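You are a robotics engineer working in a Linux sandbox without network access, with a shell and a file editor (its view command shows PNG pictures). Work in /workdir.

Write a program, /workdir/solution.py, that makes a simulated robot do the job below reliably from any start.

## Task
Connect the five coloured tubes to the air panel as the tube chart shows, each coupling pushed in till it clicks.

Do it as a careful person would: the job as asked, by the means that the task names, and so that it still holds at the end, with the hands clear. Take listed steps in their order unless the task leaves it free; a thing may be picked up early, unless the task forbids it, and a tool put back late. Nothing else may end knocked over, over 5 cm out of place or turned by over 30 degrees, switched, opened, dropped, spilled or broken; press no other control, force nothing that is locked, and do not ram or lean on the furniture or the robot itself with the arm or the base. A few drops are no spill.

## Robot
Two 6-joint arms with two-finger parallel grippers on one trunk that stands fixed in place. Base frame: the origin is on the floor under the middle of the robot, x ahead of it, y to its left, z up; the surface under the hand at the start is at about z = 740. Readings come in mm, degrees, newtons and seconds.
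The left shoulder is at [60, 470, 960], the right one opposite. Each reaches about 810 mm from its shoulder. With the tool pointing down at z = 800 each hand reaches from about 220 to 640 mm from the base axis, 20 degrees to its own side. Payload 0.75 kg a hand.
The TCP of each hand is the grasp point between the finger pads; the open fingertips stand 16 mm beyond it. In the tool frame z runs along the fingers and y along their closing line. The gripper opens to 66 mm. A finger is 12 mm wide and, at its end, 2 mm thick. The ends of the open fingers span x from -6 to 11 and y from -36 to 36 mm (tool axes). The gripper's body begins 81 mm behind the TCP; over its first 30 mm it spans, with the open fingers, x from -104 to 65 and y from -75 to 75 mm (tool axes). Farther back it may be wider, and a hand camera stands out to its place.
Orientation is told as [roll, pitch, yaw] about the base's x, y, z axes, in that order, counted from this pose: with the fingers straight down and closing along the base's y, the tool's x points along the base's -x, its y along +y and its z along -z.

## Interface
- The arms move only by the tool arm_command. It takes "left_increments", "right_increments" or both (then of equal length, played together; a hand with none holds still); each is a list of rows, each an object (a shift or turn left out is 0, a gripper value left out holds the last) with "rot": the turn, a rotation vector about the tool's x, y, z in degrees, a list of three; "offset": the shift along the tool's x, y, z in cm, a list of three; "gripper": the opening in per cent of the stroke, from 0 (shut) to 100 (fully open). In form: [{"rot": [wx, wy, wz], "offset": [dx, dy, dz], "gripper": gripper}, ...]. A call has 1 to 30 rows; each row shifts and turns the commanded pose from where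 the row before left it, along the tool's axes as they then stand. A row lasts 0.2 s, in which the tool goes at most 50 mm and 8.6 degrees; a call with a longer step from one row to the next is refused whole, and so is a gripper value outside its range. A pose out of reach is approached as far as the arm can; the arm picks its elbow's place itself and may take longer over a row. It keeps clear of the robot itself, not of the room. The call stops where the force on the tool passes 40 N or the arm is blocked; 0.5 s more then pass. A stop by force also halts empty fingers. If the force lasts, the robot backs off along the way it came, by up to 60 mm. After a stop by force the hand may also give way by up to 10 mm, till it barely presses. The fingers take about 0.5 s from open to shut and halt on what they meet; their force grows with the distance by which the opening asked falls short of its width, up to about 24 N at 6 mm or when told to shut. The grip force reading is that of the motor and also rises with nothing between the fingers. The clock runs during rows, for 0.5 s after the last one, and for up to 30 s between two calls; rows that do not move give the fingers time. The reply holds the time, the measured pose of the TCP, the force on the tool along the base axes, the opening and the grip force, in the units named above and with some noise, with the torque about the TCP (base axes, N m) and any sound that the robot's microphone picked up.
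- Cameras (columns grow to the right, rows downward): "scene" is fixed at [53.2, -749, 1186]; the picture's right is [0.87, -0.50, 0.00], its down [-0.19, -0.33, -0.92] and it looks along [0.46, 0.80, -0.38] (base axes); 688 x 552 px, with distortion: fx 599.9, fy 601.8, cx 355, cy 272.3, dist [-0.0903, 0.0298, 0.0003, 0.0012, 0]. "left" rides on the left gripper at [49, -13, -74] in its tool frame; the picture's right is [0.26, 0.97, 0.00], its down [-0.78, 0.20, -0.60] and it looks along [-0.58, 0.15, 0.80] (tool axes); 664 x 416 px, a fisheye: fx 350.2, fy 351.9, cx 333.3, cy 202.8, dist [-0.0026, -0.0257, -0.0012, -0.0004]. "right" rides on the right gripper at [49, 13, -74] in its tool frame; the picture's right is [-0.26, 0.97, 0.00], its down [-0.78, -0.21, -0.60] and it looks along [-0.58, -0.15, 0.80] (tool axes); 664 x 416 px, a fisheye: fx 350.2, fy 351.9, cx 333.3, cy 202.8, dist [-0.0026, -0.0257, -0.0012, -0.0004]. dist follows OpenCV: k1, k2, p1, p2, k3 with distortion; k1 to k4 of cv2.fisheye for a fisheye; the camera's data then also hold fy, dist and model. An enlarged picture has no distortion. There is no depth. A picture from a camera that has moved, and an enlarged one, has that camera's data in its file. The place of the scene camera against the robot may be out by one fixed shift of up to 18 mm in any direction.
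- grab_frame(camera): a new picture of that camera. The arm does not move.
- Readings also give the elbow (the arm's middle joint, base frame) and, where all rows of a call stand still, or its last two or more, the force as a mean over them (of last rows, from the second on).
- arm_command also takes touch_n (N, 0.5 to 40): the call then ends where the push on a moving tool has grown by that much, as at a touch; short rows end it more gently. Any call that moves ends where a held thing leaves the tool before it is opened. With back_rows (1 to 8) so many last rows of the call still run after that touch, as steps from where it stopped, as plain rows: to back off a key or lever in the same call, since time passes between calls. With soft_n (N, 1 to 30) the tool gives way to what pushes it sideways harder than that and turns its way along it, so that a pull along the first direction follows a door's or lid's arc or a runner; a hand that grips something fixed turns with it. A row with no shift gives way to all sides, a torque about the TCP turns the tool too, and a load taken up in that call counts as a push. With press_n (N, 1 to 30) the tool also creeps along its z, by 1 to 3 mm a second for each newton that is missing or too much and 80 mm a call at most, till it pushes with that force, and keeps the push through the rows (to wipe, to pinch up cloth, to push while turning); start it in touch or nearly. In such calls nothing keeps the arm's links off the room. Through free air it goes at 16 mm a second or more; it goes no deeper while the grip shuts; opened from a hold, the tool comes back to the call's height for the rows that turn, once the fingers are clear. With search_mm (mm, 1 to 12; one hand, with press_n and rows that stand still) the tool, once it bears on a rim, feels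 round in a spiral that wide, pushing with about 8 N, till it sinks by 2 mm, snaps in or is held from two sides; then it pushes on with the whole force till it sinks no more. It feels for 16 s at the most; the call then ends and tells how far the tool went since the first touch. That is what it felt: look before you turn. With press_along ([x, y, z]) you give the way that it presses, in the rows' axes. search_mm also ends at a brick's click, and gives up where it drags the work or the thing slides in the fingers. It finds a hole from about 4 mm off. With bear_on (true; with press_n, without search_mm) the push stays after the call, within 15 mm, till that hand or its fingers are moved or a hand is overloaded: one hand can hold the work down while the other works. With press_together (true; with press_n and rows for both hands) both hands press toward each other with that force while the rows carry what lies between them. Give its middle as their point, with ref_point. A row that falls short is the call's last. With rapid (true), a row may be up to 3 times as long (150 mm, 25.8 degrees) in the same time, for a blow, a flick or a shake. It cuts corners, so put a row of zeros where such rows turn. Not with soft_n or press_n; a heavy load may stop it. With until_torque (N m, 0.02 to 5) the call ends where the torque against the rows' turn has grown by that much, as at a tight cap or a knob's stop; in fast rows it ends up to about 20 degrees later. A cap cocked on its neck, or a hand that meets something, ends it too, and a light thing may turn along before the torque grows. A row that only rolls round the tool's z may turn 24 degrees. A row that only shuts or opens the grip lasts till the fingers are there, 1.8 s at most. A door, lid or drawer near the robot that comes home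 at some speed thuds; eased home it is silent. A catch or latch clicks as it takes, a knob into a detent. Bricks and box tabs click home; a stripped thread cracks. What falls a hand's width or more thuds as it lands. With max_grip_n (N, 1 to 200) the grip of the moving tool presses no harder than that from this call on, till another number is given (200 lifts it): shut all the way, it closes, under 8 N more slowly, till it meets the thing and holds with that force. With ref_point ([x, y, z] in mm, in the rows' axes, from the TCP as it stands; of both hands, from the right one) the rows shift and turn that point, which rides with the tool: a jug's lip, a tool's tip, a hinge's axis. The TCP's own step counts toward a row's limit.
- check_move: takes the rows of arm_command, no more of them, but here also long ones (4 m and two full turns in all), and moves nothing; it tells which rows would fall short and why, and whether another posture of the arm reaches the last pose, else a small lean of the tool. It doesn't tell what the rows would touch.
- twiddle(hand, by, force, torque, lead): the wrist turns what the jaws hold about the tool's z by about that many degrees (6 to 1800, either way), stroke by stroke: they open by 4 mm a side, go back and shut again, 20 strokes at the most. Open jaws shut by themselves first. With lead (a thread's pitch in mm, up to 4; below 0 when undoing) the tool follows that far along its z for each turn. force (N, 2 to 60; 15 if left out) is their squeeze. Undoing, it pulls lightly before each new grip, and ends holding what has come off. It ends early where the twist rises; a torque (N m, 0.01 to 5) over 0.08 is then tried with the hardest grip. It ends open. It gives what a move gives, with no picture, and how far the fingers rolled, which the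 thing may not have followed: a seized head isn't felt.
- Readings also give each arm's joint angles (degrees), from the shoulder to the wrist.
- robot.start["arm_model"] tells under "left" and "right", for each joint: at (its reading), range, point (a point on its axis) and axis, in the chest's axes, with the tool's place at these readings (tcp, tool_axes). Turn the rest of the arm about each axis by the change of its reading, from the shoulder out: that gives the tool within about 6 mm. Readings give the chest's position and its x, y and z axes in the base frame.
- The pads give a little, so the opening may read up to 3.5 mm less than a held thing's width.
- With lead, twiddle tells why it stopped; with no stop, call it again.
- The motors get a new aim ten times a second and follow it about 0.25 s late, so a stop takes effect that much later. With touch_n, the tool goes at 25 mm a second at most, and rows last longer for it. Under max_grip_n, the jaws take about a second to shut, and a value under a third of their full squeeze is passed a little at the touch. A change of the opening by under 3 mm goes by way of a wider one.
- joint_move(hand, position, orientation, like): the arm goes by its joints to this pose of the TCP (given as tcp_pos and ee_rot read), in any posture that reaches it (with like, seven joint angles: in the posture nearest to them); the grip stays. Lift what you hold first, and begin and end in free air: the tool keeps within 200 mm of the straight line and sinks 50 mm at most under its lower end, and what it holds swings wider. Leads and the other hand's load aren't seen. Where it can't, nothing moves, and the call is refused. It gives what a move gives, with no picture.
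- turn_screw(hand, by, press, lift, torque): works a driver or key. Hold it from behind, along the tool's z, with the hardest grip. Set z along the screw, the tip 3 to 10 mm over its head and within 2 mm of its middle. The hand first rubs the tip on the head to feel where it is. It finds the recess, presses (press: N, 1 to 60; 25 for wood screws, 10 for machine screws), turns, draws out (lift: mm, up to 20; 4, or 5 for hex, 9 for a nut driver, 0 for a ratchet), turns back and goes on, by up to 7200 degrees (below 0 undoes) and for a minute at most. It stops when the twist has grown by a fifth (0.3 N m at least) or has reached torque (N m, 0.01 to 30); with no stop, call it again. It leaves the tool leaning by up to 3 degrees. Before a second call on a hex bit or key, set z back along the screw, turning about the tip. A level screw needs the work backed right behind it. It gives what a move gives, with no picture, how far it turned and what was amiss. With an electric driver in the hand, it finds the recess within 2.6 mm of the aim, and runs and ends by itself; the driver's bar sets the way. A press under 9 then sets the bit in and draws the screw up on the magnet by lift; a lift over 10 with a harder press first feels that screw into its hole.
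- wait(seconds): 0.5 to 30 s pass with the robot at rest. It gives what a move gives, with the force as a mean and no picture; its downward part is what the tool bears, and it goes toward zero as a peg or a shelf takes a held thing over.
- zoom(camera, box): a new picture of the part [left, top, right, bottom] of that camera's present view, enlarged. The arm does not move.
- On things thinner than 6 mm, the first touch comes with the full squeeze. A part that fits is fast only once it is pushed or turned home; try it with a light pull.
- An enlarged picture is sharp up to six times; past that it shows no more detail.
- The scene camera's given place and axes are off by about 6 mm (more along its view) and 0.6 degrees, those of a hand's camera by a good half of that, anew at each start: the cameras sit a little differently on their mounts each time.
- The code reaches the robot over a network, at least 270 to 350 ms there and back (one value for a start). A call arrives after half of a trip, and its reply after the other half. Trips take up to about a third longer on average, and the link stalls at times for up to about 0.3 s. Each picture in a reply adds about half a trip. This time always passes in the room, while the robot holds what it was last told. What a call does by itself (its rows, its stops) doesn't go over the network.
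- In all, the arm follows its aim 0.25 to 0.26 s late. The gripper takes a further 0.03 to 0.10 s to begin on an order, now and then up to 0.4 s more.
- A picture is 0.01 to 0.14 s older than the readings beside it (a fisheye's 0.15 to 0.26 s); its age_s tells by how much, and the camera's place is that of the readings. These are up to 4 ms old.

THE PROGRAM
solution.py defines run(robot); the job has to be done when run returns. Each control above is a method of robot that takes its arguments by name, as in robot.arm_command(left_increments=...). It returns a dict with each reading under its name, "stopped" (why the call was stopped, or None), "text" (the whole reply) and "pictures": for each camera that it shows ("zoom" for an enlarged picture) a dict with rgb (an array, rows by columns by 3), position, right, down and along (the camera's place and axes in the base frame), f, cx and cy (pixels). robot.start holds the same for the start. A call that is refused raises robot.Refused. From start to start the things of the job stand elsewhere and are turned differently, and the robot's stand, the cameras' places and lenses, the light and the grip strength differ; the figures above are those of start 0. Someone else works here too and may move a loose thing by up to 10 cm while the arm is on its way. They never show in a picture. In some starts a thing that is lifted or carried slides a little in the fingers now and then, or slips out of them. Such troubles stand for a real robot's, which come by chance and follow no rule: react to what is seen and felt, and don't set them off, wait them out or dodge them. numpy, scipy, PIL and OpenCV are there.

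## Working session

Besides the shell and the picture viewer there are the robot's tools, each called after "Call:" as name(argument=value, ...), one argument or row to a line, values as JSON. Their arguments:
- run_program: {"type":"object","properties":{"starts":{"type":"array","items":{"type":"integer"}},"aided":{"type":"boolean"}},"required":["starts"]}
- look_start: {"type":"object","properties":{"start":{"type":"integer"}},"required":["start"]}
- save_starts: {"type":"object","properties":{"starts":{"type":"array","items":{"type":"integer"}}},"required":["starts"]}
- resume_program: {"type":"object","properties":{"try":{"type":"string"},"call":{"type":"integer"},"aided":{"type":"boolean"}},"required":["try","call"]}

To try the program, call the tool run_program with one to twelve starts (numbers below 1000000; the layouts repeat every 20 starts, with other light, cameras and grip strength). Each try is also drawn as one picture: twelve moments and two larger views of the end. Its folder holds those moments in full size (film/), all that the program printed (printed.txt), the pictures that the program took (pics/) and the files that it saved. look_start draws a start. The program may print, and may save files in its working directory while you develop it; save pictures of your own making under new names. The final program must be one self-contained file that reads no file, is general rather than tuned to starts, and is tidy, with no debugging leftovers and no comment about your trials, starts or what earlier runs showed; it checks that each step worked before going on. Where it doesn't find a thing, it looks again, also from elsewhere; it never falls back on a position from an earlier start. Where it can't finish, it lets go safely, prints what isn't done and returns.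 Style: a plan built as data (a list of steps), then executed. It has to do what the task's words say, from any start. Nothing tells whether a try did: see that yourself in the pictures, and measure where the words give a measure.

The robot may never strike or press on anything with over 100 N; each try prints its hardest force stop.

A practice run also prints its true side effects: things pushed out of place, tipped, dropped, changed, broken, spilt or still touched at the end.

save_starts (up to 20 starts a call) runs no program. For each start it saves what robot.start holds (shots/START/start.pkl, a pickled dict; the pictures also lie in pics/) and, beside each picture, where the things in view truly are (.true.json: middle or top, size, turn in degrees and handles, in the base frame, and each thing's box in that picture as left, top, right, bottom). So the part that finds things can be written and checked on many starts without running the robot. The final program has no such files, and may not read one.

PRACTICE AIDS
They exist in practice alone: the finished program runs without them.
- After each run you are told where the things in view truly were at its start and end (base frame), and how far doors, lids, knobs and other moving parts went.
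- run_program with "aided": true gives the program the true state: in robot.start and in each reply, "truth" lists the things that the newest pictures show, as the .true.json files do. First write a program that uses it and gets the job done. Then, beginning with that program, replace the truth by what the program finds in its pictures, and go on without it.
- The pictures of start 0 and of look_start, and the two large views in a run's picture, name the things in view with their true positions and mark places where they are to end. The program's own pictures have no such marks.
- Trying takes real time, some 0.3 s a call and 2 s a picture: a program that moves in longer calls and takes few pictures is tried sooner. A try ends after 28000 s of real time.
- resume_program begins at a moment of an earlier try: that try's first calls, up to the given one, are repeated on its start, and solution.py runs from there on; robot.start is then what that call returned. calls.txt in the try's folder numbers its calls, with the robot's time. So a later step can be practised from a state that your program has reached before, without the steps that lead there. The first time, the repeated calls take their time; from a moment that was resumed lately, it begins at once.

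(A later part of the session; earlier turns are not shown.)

```bash
cd /workdir && cat $(ls -d runs/* | tail -1)/dbg.txt | cut -c1-260 | head -150
```

```text
[0] panel 17.44 [537.5 -62.5 740. ]
[3] first [(-4, 372, 147, 21), (-4, 371, 147, 19), (49, 304, 125, -42), (-60, 324, 146, -45), (49, 303, 125, -42), (-4, 369, 146, 17), (-4, 371, 147, 19), (49, 304, 125, -42), (-60, 324, 146, -45), (49, 304, 125, -42), (-4, 373, 147, 23), (-4, 371, 147, 19), (
[6] first [(-2, 288, 96, 26), (-3, 289, 96, 26), (52, 252, 96, -14), (-58, 265, 97, -28), (53, 252, 97, -16), (-2, 286, 95, 24), (-3, 289, 96, 26), (52, 252, 96, -14), (-58, 264, 96, -28), (53, 252, 97, -16), (13, 62, 0, -56), (-16, 59, 0, -61), (33, 56, 0, -7
[6]    cal [0.1]
[6] left [-6.4 -7.1 -6.4] (289, 96, 26) 1
[8]    cal [0.4 0.3]
[8] left [-2.2  2.5  0.2] (256, 93, 34) 2
[10]    cal [0.6 0.4 0.4]
[10] left [ 3.3 -3.6  2. ] (186, 84, 18) 3
[12]    cal [0.5 0.6 0.6 0.6]
[12] left [0.9 0.2 1.2] (374, 199, 17) 4
[14]    cal [0.4 0.8 0.7 0.8 0.8]
[14] left [ 0.7  0.2 -0.8] (399, 159, 16) 5
[16]    cal [0.4 0.8 0.7 0.8 0.8 0.5]
[16] left [-0.5  0.6 -0. ] (448, 172, 50) 6
[16] [-0.2  0.3 -0.4  3.6 -1.  -3.6  0.   0.1] [-3.7  2.5  6.1] [545.8 -61.9 740.4] -1.06
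[19] first [(0, 382, 166, 20), (0, 381, 166, 18), (52, 301, 129, -36), (-56, 341, 167, -43), (53, 301, 129, -36), (0, 381, 166, 18), None, None, (-56, 341, 167, -43), (53, 301, 129, -36), (0, 380, 166, 16), (0, 382, 166, 22), (52, 303, 130, -36), (-56, 340, 16
[19]    cal [0.4 0.8 0.7 0.8 0.8 0.4 0. ]
[19] right [-0.  -3.5  3.4] (382, 166, 22) 1
[21]    cal [0.4 0.8 0.7 0.8 0.8 0.4 0.5 0.4]
[21] right [-1.4  0.4 -1.1] (289, 120, 33) 2
[23]    cal [0.4 0.8 0.7 0.8 0.8 0.4 0.6 0.7 0.4]
[23] right [0.4 4.  0.6] (296, 163, 24) 3
[25]    cal [0.4 0.8 0.7 0.8 0.8 0.5 0.7 0.8 0.5 0.6]
[25] right [-1.   0.6  0.1] (404, 202, 47) 4
[27]    cal [0.4 0.9 0.6 0.8 0.8 0.5 0.8 0.8 0.6 0.6 0.6]
[27] right [-0.4 -0.5  0.4] (520, 208, 29) 5
[29]    cal [0.4 0.9 0.6 0.8 0.8 0.5 0.7 0.6 0.6 0.9 0.7 0.7]
[29] right [-0.2 -1.1 -0.3] (550, 215, 32) 6
[29] [ 0.2 -0.6  0.3 -1.  -1.   3.9 -0.  -0.1] [-4.6  0.8  2.3] [553.7 -54.1 739.9] -0.24
[31]     see blue [-65. 101.   7.] -3d s0.90 e5
[31]     see yellow [-141.  -86.   10.] 17d s0.97 e4; [-168.   -6.    9.] 19d s0.73 e5
[31]     see red [-110. -244.    6.] -33d s0.96 e4; [-154. -311.    7.] -33d s0.96 e4
[31]     see black [-53. -34.   8.] -3d s0.56 e4
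[33]     see yellow [-168.   -7.   10.] 20d s0.98 e6; [-142.  -86.   11.] 19d s0.98 e5; [-179. -102.    9.] -146d s0.50 e39
[33]     see green [-83. 291.   7.] -31d s0.59 e7
[33]     see red [-154. -312.    8.] -34d s0.97 e4; [-111. -245.    8.] -33d s0.84 e4; [-148. -226.    8.] 148d s0.51 e38
[33]     see black [ -57. -116.    7.] -3d s0.98 e5; [-53. -36.   6.] -3d s0.96 e5
[36]     see blue [-58. 177.   7.] -4d s0.97 e7; [-64.  97.   7.] -4d s0.97 e7
[36]     see yellow [-141.  -85.   10.] 20d s0.96 e4; [-167.   -6.   10.] 20d s0.78 e5; [-177. -105.    8.] -162d s0.52 e40
[36]     see green [-83. 292.   5.] -30d s0.63 e7
[36]     see black [ -96. -105.    8.] 160d s0.57 e37; [-284.  625.    8.] -110d s0.52 e696; [-258.  660.    8.] -40d s0.51 e720; [ -56. -115.    9.] -2d s0.51 e4
[38]     see blue [-64.  99.   8.] -4d s0.83 e6; [-58. 179.   9.] -3d s0.56 e6
[38]     see green [-40. 359.   6.] -30d s0.71 e7
[38]     see black [-53. -33.   8.] -6d s0.76 e4
[38] ORDER ('blue', 'yellow', 'black', 'green', 'red')
[40]     see blue [-63.  97.   7.] -4d s0.97 e8; [-58. 177.   6.] -4d s0.97 e8
[40] MOVE blue plug left [496.8 123.6 746.3] port 0 lean 24 cost 0.00
[42]     see blue [-60. 179.  10.] -5d s0.98 e5; [-67. 102.  11.] -7d s0.93 e4
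[44]   examined [-57.6 177.8   6.6] err [ 5.9 -4.  -1.4] 0 pitch 0 head -4 share 0.87 score 1.00
[44]   crowd 0.00 of 0 0 cost 0.00
[47]   down [-0.4 -0.5  0.2] [-2.6  3.1  1.9]
[48]   width 14.40
[54]   held [ 2.2  0.9 11.5] moved [-0.2  0.9 -1.3] 1.45 err [ 5.3 -2.9 -0.2] 3 pitch 2 head -1 share 0.89
[54]   port [-0.3  1.   0.2] (38, 32, 0) cost 0.00
[69]    TEXT ['heard: snap']
[69]   push True 0.8/1(-0.5,-0.6) 1.5/1(-0.0,-0.3) 2.8/2(0.1,0.3) 3.9/3(-0.1,-0.2) 4.8/5(0.0,-0.1) 5.0/4(-0.1,-0.1) 7.5/6(0.2,-0.4) 7.9/6(0.2,-0.3) 8.5/9(0.1,-0.1) 9.4/14(0.0,-0.1) 10.1/14(-0.1,-0.3) 13.0/12(0.1,-0.3)
[71]   pull 0.18 -3.80
[77]     see blue [-62. 123.   7.] -29d s0.97 e7
[77] MOVE blue plug left [492.2  69.  746.5] port 2 lean 24 cost 0.00
[79]     see blue [-63. 125.   9.] -30d s0.97 e5
[81]   examined [-62.2 124.    8.1] err [ 5.  -2.8  0. ] 1 pitch -1 head -30 share 0.90 score 1.00
[81]   crowd 0.00 of 0 0 cost 0.00
[84]   down [0.3 0.  1. ] [-2.5  3.4  1.7]
[85]   width 14.80
[91]   held [ 1.2  0.9 11.3] moved [-0.5  0.9  0.8] 1.54 err [ 5.  -3.4 -0.7] 2 pitch 1 head 0 share 0.89
[91]   port [-0.1  0.8 -0. ] (40, 33, 0) cost 0.00
[107]    TEXT ['heard: snap']
[107]   push True -1.8/-1(-0.4,-0.1) -0.7/-5(-0.2,-0.1) 1.2/-3(1.0,0.2) 1.6/-1(1.2,0.2) 2.7/2(0.1,-0.2) 3.8/3(0.1,-0.3) 4.8/2(0.3,-0.1) 7.5/6(0.5,0.0) 8.2/8(0.1,-0.2) 8.6/9(-0.0,-0.0) 9.3/12(-0.2,-0.1) 9.8/14(-0.2,-0.0) 13.8/12(0.0,-0.3)
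[109]   pull -0.22 -3.68
[116]     see yellow [-168.   -7.   11.] 20d s0.99 e6; [-142.  -86.   11.] 18d s0.98 e5
[116] MOVE yellow plug right [ 411.9 -139.8  750.8] port 3 lean 24 cost 1.91
[118]     see yellow [-143.  -88.   13.] 19d s0.97 e7; [-169.  -11.   13.] 23d s0.94 e9
[120]   examined [-141.3  -86.7    9.8] err [ 3.1 -4.2  0.7] 6 pitch -3 head 18 share 0.87 score 1.00
[120]   crowd 0.00 of 0 0 cost 1.86
[123]   down [-0.5 -0.3 -1.7] [-5.6 -4.5  7. ]
[125]   width 14.40
[131]   held [ 0.9 -0.8 11.9] moved [-2.3 -0.8  1.3] 2.13 err [ 4.4 -2.7  0.7] 3 pitch 2 head -1 share 0.93
[131]   port [0.8 0.7 0.5] (47, 27, 1) cost 1.87
[148]    TEXT ['heard: snap']
[148]   push True 0.1/-5(1.8,0.8) 1.4/-5(-0.7,-0.0) 1.9/-1(-0.4,0.3) 2.0/0(0.4,0.3) 2.1/1(0.4,0.4) 3.6/2(0.7,0.4) 4.8/4(0.7,0.4) 6.9/-1(0.6,0.1) 7.2/4(0.6,0.1) 8.1/8(1.0,0.4) 8.4/6(1.1,0.5) 9.7/11(1.3,0.3) 11.8/7(1.4,0.1) 13.7/9(1.3,0.2)
[150]   pull -0.29 -4.41
[157]     see yellow [-111.  235.    9.] 52d s0.87 e6; [-171.  147.    8.] -115d s0.51 e108; [-154.  184.    8.] 61d s0.50 e68
[157] MOVE yellow plug left [444.1 181.4 748.5] port 1 lean 24 cost 0.00
[159]     see yellow [-114.  234.   12.] 52d s0.95 e7
[161]   examined [-110.6  236.4    7.4] err [ 4.1 -3.2 -0.7] 1 pitch 0 head 53 share 0.77 score 1.00
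[161]   crowd 179.20 of 179 2338 cost 1.80
[164]   down [ 0.9  0.4 -0.5] [ 0.4 -1.6  1.2]
[165]   width 14.80
[171]   held [-3.4  0.9 16.6] moved [-0.8  0.9  0.7] 2.04 err [ 4.9 -3.4 -0.3] 3 pitch 2 head -1 share 0.84
[171]   port [-0.2  0.7  0. ] (33, 25, 0) cost 0.00
[188]    TEXT ['heard: snap']
[188]   push True -0.9/-0(1.5,-0.4) 0.3/0(0.2,1.0) 1.4/0(-0.5,0.1) 2.1/1(-0.5,-0.4) 3.2/1(-0.3,0.1) 4.6/4(-0.1,-0.1) 5.2/4(0.1,-0.4) 6.7/3(-0.3,-0.4) 7.5/6(-0.3,-0.3) 8.1/7(-0.3,-0.1) 9.5/12(-0.4,-0.2) 10.0/13(-0.3,-0.2) 12.4/11(-0.2,-0.1) 13.8/13(-0.4,-0.5)
[190]   pull -0.02 -3.99
[197]     see black [ -56. -116.    6.] -3d s0.98 e5; [-54. -36.   6.] -2d s0.95 e6
[197] MOVE black plug right [499.5 -89.4 746.4] port 6 lean 24 cost 0.00
[199]     see black [-53. -35.   8.] -2d s0.93 e6; [ -55. -116.    7.] -3d s0.88 e6
[201]   examined [-52.4 -35.4   7.4] err [ 5.2 -4.2 -0.6] 0 pitch 0 head -2 share 0.76 score 0.94
[201]   crowd 0.00 of 0 0 cost 0.00
[204]   down [-0.1  1.3 -2.2] [-6.1 -4.9  4.7]
[206]   width 14.80
[212]   held [ 0.7 -0.9 13.7] moved [-2.1 -0.9 -0.5] 1.38 err [ 5.  -3.9  0.8] 2 pitch 1 head 0 share 0.94
[212]   port [0.8 0.5 1.1] (37, 31, 0) cost 0.00
[228]    TEXT ['heard: snap']
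[228]   push True -1.3/1(-0.5,0.5) 0.5/1(1.0,-0.1) 2.2/0(-1.4,-0.5) 3.4/3(-0.3,-0.7) 4.1/3(-0.0,-0.5) 5.4/6(0.2,-0.2) 7.6/2(-0.1,-0.5) 7.9/8(-0.2,-0.5) 8.5/10(-0.1,-0.6) 9.1/10(0.2,-0.6) 9.6/13(0.4,-0.5) 10.2/14(0.6,-0.4) 13.6/10(0.3,-0.4)
[230]   pull 0.12 -3.51
[236]     see black [ -64. -205.    6.] -29d s0.93 e3
[236] MOVE black plug right [ 488.9 -258.4  746.3] port 9 lean 24 cost 0.09
[238]     see black [ -60. -206.    6.] -29d s0.90 e7
[240]   examined [ -63.1 -205.8    9.2] err [ 2.8 -3.6  1.1] 1 pitch -1 head -29 share 0.77 score 0.94
[240]   crowd 0.00 of 0 0 cost 0.09
[243]   down [ 0.5  0.2 -2.7] [-9.5 -3.5  8. ]
[245]   width 14.80
[251]   held [ 0.6 -0.9 14.2] moved [-0.8 -0.9  1.3] 1.37 err [ 4.1 -3.4  0.8] 2 pitch 1 head 0 share 0.85
[251]   port [0.5 0.6 1.3] (41, 32, 0) cost 0.07
[268]    TEXT ['heard: snap']
[268]   push True -1.0/0(-1.0,0.2) 1.2/2(1.0,0.3) 2.1/1(0.7,-0.6) 2.9/1(0.2,-0.5) 3.7/3(0.1,-0.6) 4.7/4(0.1,-0.5) 5.6/5(0.0,-0.4) 6.7/5(0.2,-0.5) 7.9/6(0.1,-0.6) 8.6/9(0.3,-0.4) 9.1/11(0.3,-0.4) 9.2/12(0.3,-0.3) 11.3/12(0.3,-0.6) 12.9/11(0.7,-0.4)
[270]   pull 0.34 -5.10
[277]     see green [-38. 360.   5.] -29d s0.76 e9; [-81. 291.   4.] -31d s0.68 e9
[277] MOVE green plug left [516.8 305.7 744.6] port 4 lean 24 cost 2.05
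[279]     see green [-80. 290.   2.] -33d s0.86 e11; [-35. 360.   1.] -33d s0.85 e13
[281]   examined [-39.5 359.2   6.7] err [ 6.7 -2.7 -1.3] 1 pitch -1 head -32 share 0.57 score 0.88
[281]   crowd 0.00 of 0 0 cost 2.34
[284]   down [-0.7  0.3 -0.1] [-3.7  0.   1.5]
[285]   width 14.80
[291]   held [ 2.   0.9 12.7] moved [-1.6  0.9 -0.3] 2.20 err [ 4.8 -3.6 -2.1] 3 pitch 1 head 1 share 0.67
[291]   port [-0.5  0.8 -0.3] (53, 35, 0) cost 1.79
[310]    TEXT ['heard: snap']
[310]   push True -1.2/0(-0.7,0.3) 0.9/-0(0.7,-0.0) 1.9/0(-0.4,0.6) 1.6/0(-0.5,-0.8) 2.9/-1(-0.3,-0.2) 3.6/-3(-0.0,-0.9) 4.4/3(-0.1,-1.0) 5.3/2(0.1,-0.8) 7.3/5(-0.1,-1.1) 8.2/3(-0.2,-1.0) 9.0/8(0.0,-1.0) 9.9/12(-0.7,-1.1) 10.4/12(-0.7,-1.1) 10.9/11(-0.5,-1.0) 
[312]   pull 0.26 -2.57
[319]     see green [ -79. -107.    5.] -38d s0.63 e5
[321]     see green [ -78. -107.    4.] -40d s0.65 e6
[323]     see green [ -81. -108.    6.] -39d s0.65 e4
[323] MOVE green plug right [ 472.5 -161.7  746.2] port 7 lean 24 cost 2.39
[325]     see green [ -72. -111.    2.] -40d s0.72 e14
[327]   examined [ -77.8 -109.1    8. ] err [ 4.4 -4.8 -0. ] 2 pitch -2 head -40 share 0.48 score 0.66
[327]   crowd 0.00 of 0 0 cost 2.03
[330]   down [ 2.3  5.4 -5.8] [-4.  -0.8  6.5]
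[332]   width 15.20
[338]   held [-7.4  0.4 13.6] moved [-8.6  0.4 -3.8] 7.80 err [-0.4 -4.1 -0. ] 31 pitch 7 head 3 share 0.47
[338]   port [0. 0. 0.] (15, 9, 0) cost 0.00
[340]   held [-13.2   0.5  15.9] moved [-5.7  0.1  2.4] 19.00 err [ 5.3 -4.3 -0.1] 36 pitch 18 head 5 share 0.79
[340]   port [0.9 0.1 1.3] (25, 17, 0) cost 0.00
[342]   held [-14.9   0.2  17.6] moved [-1.8 -0.3  1.7] 3.67 err [ 6.  -3.8 -2.2] 2 pitch 3 head -3 share 0.78
[342]   port [0. 0. 0.] (20, 2, 0) cost 0.02
[364]    TEXT ['heard: snap']
[364]   push True -0.3/1(-0.4,0.3) 1.0/1(0.2,0.3) 2.6/-3(0.1,0.1) 3.2/2(0.2,-0.3) 3.8/3(0.6,-0.2) 5.5/3(1.2,0.1) 6.3/5(1.5,0.8) 7.2/2(1.6,0.9) 8.3/6(1.3,0.7) 9.3/8(1.8,-0.2) 9.6/11(1.9,-0.0) 10.2/10(1.7,0.1) 10.6/15(1.9,-0.1) 11.3/16(1.8,-0.2) 11.8/12(2.2,-0.3
[366]   pull -0.33 -2.71
[372]     see red [-153. -312.    7.] -33d s0.98 e4; [-110. -244.    7.] -34d s0.96 e4
[372] MOVE red plug right [ 442.7 -297.8  746.5] port 5 lean 24 cost 0.00
```

```bash
cd /workdir; ls; ls runs | tail -5; wc -l src/*.py dev/*.py; cat dev/build.sh; cat src/00_head.py src/10_picture.py
```

```text
dbg.txt
dev
pics
runs
shots
solution.py
src
start0
v
009_start0
010_start0
011_start0
012_start0
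013_start0
   150 src/00_head.py
   126 src/10_picture.py
   135 src/20_panel.py
   211 src/30_coupling.py
   237 src/40_arm.py
   568 src/50_job.py
    21 dev/base.py
    46 dev/cam.py
    88 dev/exp1.py
   131 dev/exp2.py
    31 dev/exp_head.py
    41 dev/kin.py
    19 dev/off.py
   145 dev/panel.py
    25 dev/push1.py
    26 dev/push2.py
    56 dev/rec.py
    16 dev/sheet.py
    16 dev/t1.py
    14 dev/t10.py
    20 dev/t11.py
    15 dev/t12.py
    30 dev/t13.py
    15 dev/t14.py
    18 dev/t15.py
    17 dev/t16.py
    12 dev/t17.py
    11 dev/t2.py
    39 dev/t3.py
    41 dev/t4.py
    36 dev/t5.py
    12 dev/t6.py
    22 dev/t7.py
    18 dev/t8.py
    26 dev/t9.py
  2434 total
#!/bin/bash
cd /workdir
if [ "$1" = final ]; then cat src/[0-5]*.py | grep -v '# DEV$' > solution.py; else cat src/[0-4]*.py dev/rec.py src/5*.py > solution.py; fi
python3 -c "import ast;ast.parse(open('solution.py').read())" && wc -l solution.py
"""Connect the five coloured tubes to the air panel as its tube chart shows.

The panel is found in the pictures and then serves as a calibration target for both arms and
their cameras. Each coupling is found on the table, gripped by its body, measured in the
fingers, lined up with its port and pushed in till it clicks. Lengths are in mm.
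"""
import math
from collections import namedtuple
from functools import cached_property
from itertools import permutations, product

import cv2
import numpy as np
from scipy.spatial.transform import Rotation

# The panel's modules with their ports, from left to right, and the tube chart.
MODULES = [("DRYER", "IN", "OUT"), ("AIR", "OUT"), ("FILTER", "IN", "OUT"),
           ("MIXER", "IN", "OUT"), ("METER", "IN", "OUT"), ("COUNTER", "IN")]
CHART = {"blue": ("AIR OUT", "DRYER IN"),
         "yellow": ("DRYER OUT", "FILTER IN"),
         "green": ("FILTER OUT", "METER IN"),
         "red": ("METER OUT", "MIXER IN"),
         "black": ("MIXER OUT", "COUNTER IN")}
PORTS = [f"{name} {way}" for name, *ways in MODULES for way in ways]

# The panel's own frame: origin on the table under the middle of its front, x into it, y left.
TABLE_Z = 740.0
PORT_PITCH, PORT_HEIGHT, RING_OUTER, RING_INNER = 55.0, 40.0, 10.4, 5.45
PANEL_HEIGHT, PANEL_DEPTH, PANEL_HALF = 68.2, 100.0, 296.0
BORDERS = PORT_PITCH * (len(PORTS) / 2 - np.cumsum([0] + [len(m) - 1 for m in MODULES]))
FRAME_GAP, FRAME_HEIGHTS, FRAME_ON_TOP, NAME_STRIP = 2.3, (19.4, 63.6), 4.0, (25.0, 47.2)

# A coupling along its axis, from its middle toward its nose: (from, radius, to, radius, coloured).
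TIP, SHOULDER, BODY_RADIUS = 24.5, 11.5, 7.9
PROFILE = [(-60.0, 3.0, -24.5, 3.0, True), (-24.5, 4.1, -16.5, 4.75, False),
           (-16.5, 5.85, -13.3, BODY_RADIUS, True), (-13.3, BODY_RADIUS, 11.0, BODY_RADIUS, True),
           (11.0, BODY_RADIUS, SHOULDER, 7.4, True), (SHOULDER, 4.0, TIP, 4.0, False)]
SEATED = 12.5
HUES = {"red": 2.0, "yellow": 50.0, "green": 133.0, "blue": 219.0}

# A finger in the tool's axes, from its tip back: (z, front x, back x, inner y, outer y beside the opening).
FINGER = np.array([(16, -0.5, 9.5, 0, 1.5), (-32, -21, 22, 4.5, 21), (-46, -27, 28, 5.5, 21), (-60, -27, 28, 6, 21)])
PAD = np.array([4.3, 0.0, 8.0])
STROKE, NARROW = 66.0, 26.0
SIDES = {"left": 1, "right": -1}
# Heights of the hand: to carry a tethered end, to pass over the panel, to let a whole tube hang free.
TETHERED_Z, CLEAR_Z, HANGING_Z = 835.0, 880.0, 1000.0
X, Y, Z = np.eye(3)
DOWN = np.diag([-1.0, 1.0, -1.0])


class Setback(Exception):
    """A step did not work out; it may be tried anew."""


# ---------------------------------------------------------------- geometry

def unit(v):
    return v / (np.linalg.norm(v, axis=-1, keepdims=True) + 1e-12)


def turn(vector):
    return cv2.Rodrigues(np.asarray(vector, float))[0]


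def turn_of(matrix):
    return Rotation.from_matrix(matrix).as_rotvec()


def level(angle):
    return np.array([math.cos(angle), math.sin(angle), 0.0])


def heading(axis):
    return math.atan2(axis[1], axis[0])


class Pose(namedtuple("Pose", "p R")):
    """A place and three axes (the columns of R)."""

    def __matmul__(self, other):
        return Pose(self.at(other.p), self.R @ other.R)

    def at(self, local):
        return self.p + np.asarray(local, float) @ self.R.T

    def local(self, points):
        return (np.asarray(points, float) - self.p) @ self.R

    def inverse(self):
        return Pose(-self.p @ self.R, self.R.T)

    def shifted(self, by):
        return Pose(self.p + by, self.R)

    def moved(self, twist, pivot):
        R = turn(twist[3:])
        return Pose(pivot + R @ (self.p - pivot) + twist[:3], R @ self.R)

    def angle_to(self, other):
        return float(np.linalg.norm(turn_of(other.R @ self.R.T)))

    def toward(self, other, share):
        return Pose(self.p + share * (other.p - self.p), turn(share * turn_of(other.R @ self.R.T)) @ self.R)


def along(place, axis):
    """The pose whose x runs along the axis and whose y is level."""
    left = unit(np.cross(Z, axis))
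    return Pose(np.asarray(place, float), np.array([axis, left, np.cross(axis, left)]).T)


def tool_axes(lean, roll=0.0):
    """The hand over a level x axis: leaning back, then rolled about that axis (degrees)."""
    return turn(X * math.radians(roll)) @ turn(-Y * math.radians(lean)) @ DOWN


def port_place(port):
    return np.array([0.0, ((len(PORTS) - 1) / 2 - port) * PORT_PITCH, PORT_HEIGHT])


def lattice(*ranges):
    """All combinations of the values, one to a row."""
    return np.stack(np.meshgrid(*ranges, indexing="ij"), -1).reshape(-1, len(ranges)).astype(float)


def finger_at(z):
    return [np.interp(-z, -FINGER[:, 0], column) for column in FINGER.T[1:]]


def intrusion(points, opening):
    """How deep points (tool axes) lie within the hand's outline; below 0 they are clear of it."""
    x, y, z = points.T
    front, back, _, outer = finger_at(z)
    front, back = np.where(z < -82, -112, front), np.where(z < -60, 62, back)
    half = np.where(z < -60, 75, opening / 2 + outer)
    return np.min([x - front, back - x, half - np.abs(y), FINGER[0, 0] - z], axis=0)


def fit(misses, x, sigma, weight=1.0, softs=(8, 4, 2, 2)):
    """Robust least squares with a prior of that spread about zero; gives x, its information, the misses."""
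    prior = np.diag(1 / np.asarray(sigma, float) ** 2)
    for soft in softs:
        r = misses(x)
        J = np.array([(misses(x + d) - r) / d.max() for d in np.diag(sigma) / 100]).T
        w = weight / (1 + (r / soft) ** 2)
        information = J.T @ (J * w[:, None]) + prior
        x = x - np.linalg.solve(information, J.T @ (w * r) + prior @ x)
    return x, information, misses(x)


# ---------------------------------------------------------------- pictures

class Picture:
    """A picture with its lens and its camera's pose (axes: right, down, along)."""

    def __init__(self, data):
        axes = np.array([data["right"], data["down"], data["along"]], float).T
        self.pose = Pose(np.array(data["position"], float), Rotation.from_matrix(axes).as_matrix())
        self.f = np.array([data["f"], data.get("fy", data["f"])], float)
        self.c = np.array([data["cx"], data["cy"]], float)
        self.model = data.get("model")
        self.dist = np.array(data.get("dist", np.zeros(5)), float)
        self.rgb = cv2.GaussianBlur(np.asarray(data["rgb"], np.float32), (0, 0), 0.6 if self.model else 1.4)
        self.size = np.array(self.rgb.shape[1::-1])
        self.hidden = np.zeros(self.rgb.shape[:2], bool)

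    def project(self, points, pose=None):
        x, y, z = np.moveaxis((pose or self.pose).local(points), -1, 0)
        k = self.dist
        if self.model == "fisheye":
            r = np.hypot(x, y) + 1e-9
            t = np.minimum(np.arctan2(r, z), 1.45)
            t2 = t * t
            s = t * (1 + t2 * (k[0] + t2 * (k[1] + t2 * (k[2] + t2 * k[3])))) / r
            u, v = x * s, y * s
        else:
            x, y = x / np.maximum(z, 1e-3), y / np.maximum(z, 1e-3)
            r2 = np.minimum(x * x + y * y, 1.5)
            s = 1 + r2 * (k[0] + r2 * (k[1] + r2 * k[4]))
            u = x * s + 2 * k[2] * x * y + k[3] * (r2 + 2 * x * x)
            v = y * s + k[2] * (r2 + 2 * y * y) + 2 * k[3] * x * y
        return np.stack([u, v], -1) * self.f + self.c

    def shows(self, points, margin=0):
        uv = self.project(points)
        ahead = unit(self.pose.local(points))[..., 2] > 0.55
        return ahead & (uv > margin).all(-1) & (uv < self.size - 1 - margin).all(-1)

    def scale(self, points):
        """Pixels per mm at these points."""
        return self.f[0] / np.linalg.norm(points - self.pose.p, axis=-1)

    def hide_fingers(self, tool, opening):
        """Mark the pixels that the hand's own fingers cover."""
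        depths, margin = np.arange(16.5, -75, -4.0), 0.5
        mask = np.zeros(self.hidden.shape, np.uint8)
        for side in (-1, 1):
            slices = [[(x, side * (opening / 2 + y), z) for x in (front - margin, back + margin) for y in (inner - margin, outer + margin)]
                      for z, front, back, inner, outer in zip(depths, *finger_at(depths))]
            corners = np.clip(self.project(tool.at(slices)), -9000, 9000).round().astype(np.int32)
            for near, far in zip(corners[:-1], corners[1:]):
                cv2.fillConvexPoly(mask, cv2.convexHull(np.r_[near, far]), 1)
        self.hidden = mask > 0

    def grey(self):
        return np.log(self.rgb.mean(2) + 10)

    def yellowness(self):
        r, g, b = np.moveaxis(self.rgb, 2, 0)
        return (np.minimum(r, g) - b) / (r + g + b + 60)

    def white(self):
        """The colour of the table and the panel in this picture."""
        pixels = self.rgb[::4, ::4][~self.hidden[::4, ::4]]
        top, low = pixels.max(1), pixels.min(1)
        plain = pixels[(top - low < 0.3 * top) & (low > 0.45 * np.percentile(low, 90))]
        return np.median(plain if len(plain) else pixels, axis=0) + 1

    @cached_property
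    def colours(self):
        """How much each pixel looks like each tube, from 0 to 1, and how dark it is; NaN where the view is blocked."""
        hue, saturation, value = np.moveaxis(cv2.cvtColor(self.rgb / self.white(), cv2.COLOR_RGB2HSV), 2, 0)
        chroma = saturation * value / (value + 0.15)
        like = {name: ramp(chroma, 0.15, 0.45) * ramp(np.abs((hue - own + 180) % 360 - 180), 34, 20) for name, own in HUES.items()}
        coarse = (100 * np.where(self.hidden, 1, np.clip(value, 0.7, 1.5))[::8, ::8]).astype(np.uint8)
        light = cv2.resize(cv2.medianBlur(coarse, min(round(self.f[0] / 50), 20) * 2 + 1), value.shape[::-1]) / 100
        like["black"] = ramp(value / light, 0.68, 0.4) * ramp(chroma, 0.38, 0.22)
        like["dark"] = 1.4 * ramp(value / light, 1.1, 0.1) * ramp(chroma, 0.55, 0.25)
        return {name: np.where(self.hidden, np.nan, image).astype(np.float32) for name, image in like.items()}


def ramp(value, zero, one):
    return np.clip((value - zero) / (one - zero), 0, 1)


def sample(image, pixels):
    """The image's values at these pixels; NaN outside it."""
    flat = np.asarray(pixels, np.float32).reshape(-1, 2)
    grid = np.pad(flat, ((0, -len(flat) % 1024), (0, 0))).reshape(-1, 1024, 2)
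    out = cv2.remap(image, grid, None, cv2.INTER_LINEAR, borderMode=cv2.BORDER_CONSTANT, borderValue=(np.nan,) * 4)
    return out.reshape(-1, *image.shape[2:])[:len(flat)].reshape(pixels.shape[:-1] + image.shape[2:])


def peak(response):
    """Each row's highest peak: its place, counted from the row's middle, and its height."""
    r = np.nan_to_num(response, nan=-9.0)
    rows, k = np.arange(len(r)), 1 + r[:, 1:-1].argmax(1)
    a, b, c = r[rows, k - 1], r[rows, k], r[rows, k + 1]
    real = (b >= a) & (b >= c) & (a > -9) & (c > -9)
    fraction = np.clip(0.5 * (c - a) / np.maximum(2 * b - a - c, 1e-6), -0.5, 0.5)
    return k + fraction - (r.shape[1] - 1) / 2, np.where(real, b, 0)


def cross_sections(picture, image, points, tangents, normals, count=20):
    """Profiles of the image across model edges, with the pixels, directions and steps they run on."""
    uv = picture.project(points)
    run = picture.project(points + 0.5 * tangents) - uv
    across = unit(run)[:, ::-1] * [1, -1]
    scale = 2 * ((picture.project(points + 0.5 * normals) - uv) * across).sum(1)
    across *= np.sign(scale)[:, None]
    step = np.maximum(0.25 * np.abs(scale), 0.5)
    at = uv[:, None] + (across * step[:, None])[:, None] * np.arange(-count, count + 1)[:, None]
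    profiles = sum(sample(image, at + side * run[:, None]) for side in (-1, 0, 1)) / 3
    return profiles, uv, across, step, np.clip(np.linalg.norm(run, axis=1) / 1.25, 0, 1)


def fall(profiles):
    """How much the profiles drop at each place; four places are lost at each end."""
    return (profiles[:, 2:-6] - profiles[:, 6:-2] + 0.5 * (profiles[:, 3:-5] - profiles[:, 5:-3])) / 1.5


def nearest_edges(response, step, limit):
    offsets = np.abs(np.arange(response.shape[1]) - response.shape[1] // 2)
    return peak(np.where(offsets * step[:, None] > (np.maximum(limit, 1.5) + step)[:, None], np.nan, response))
```

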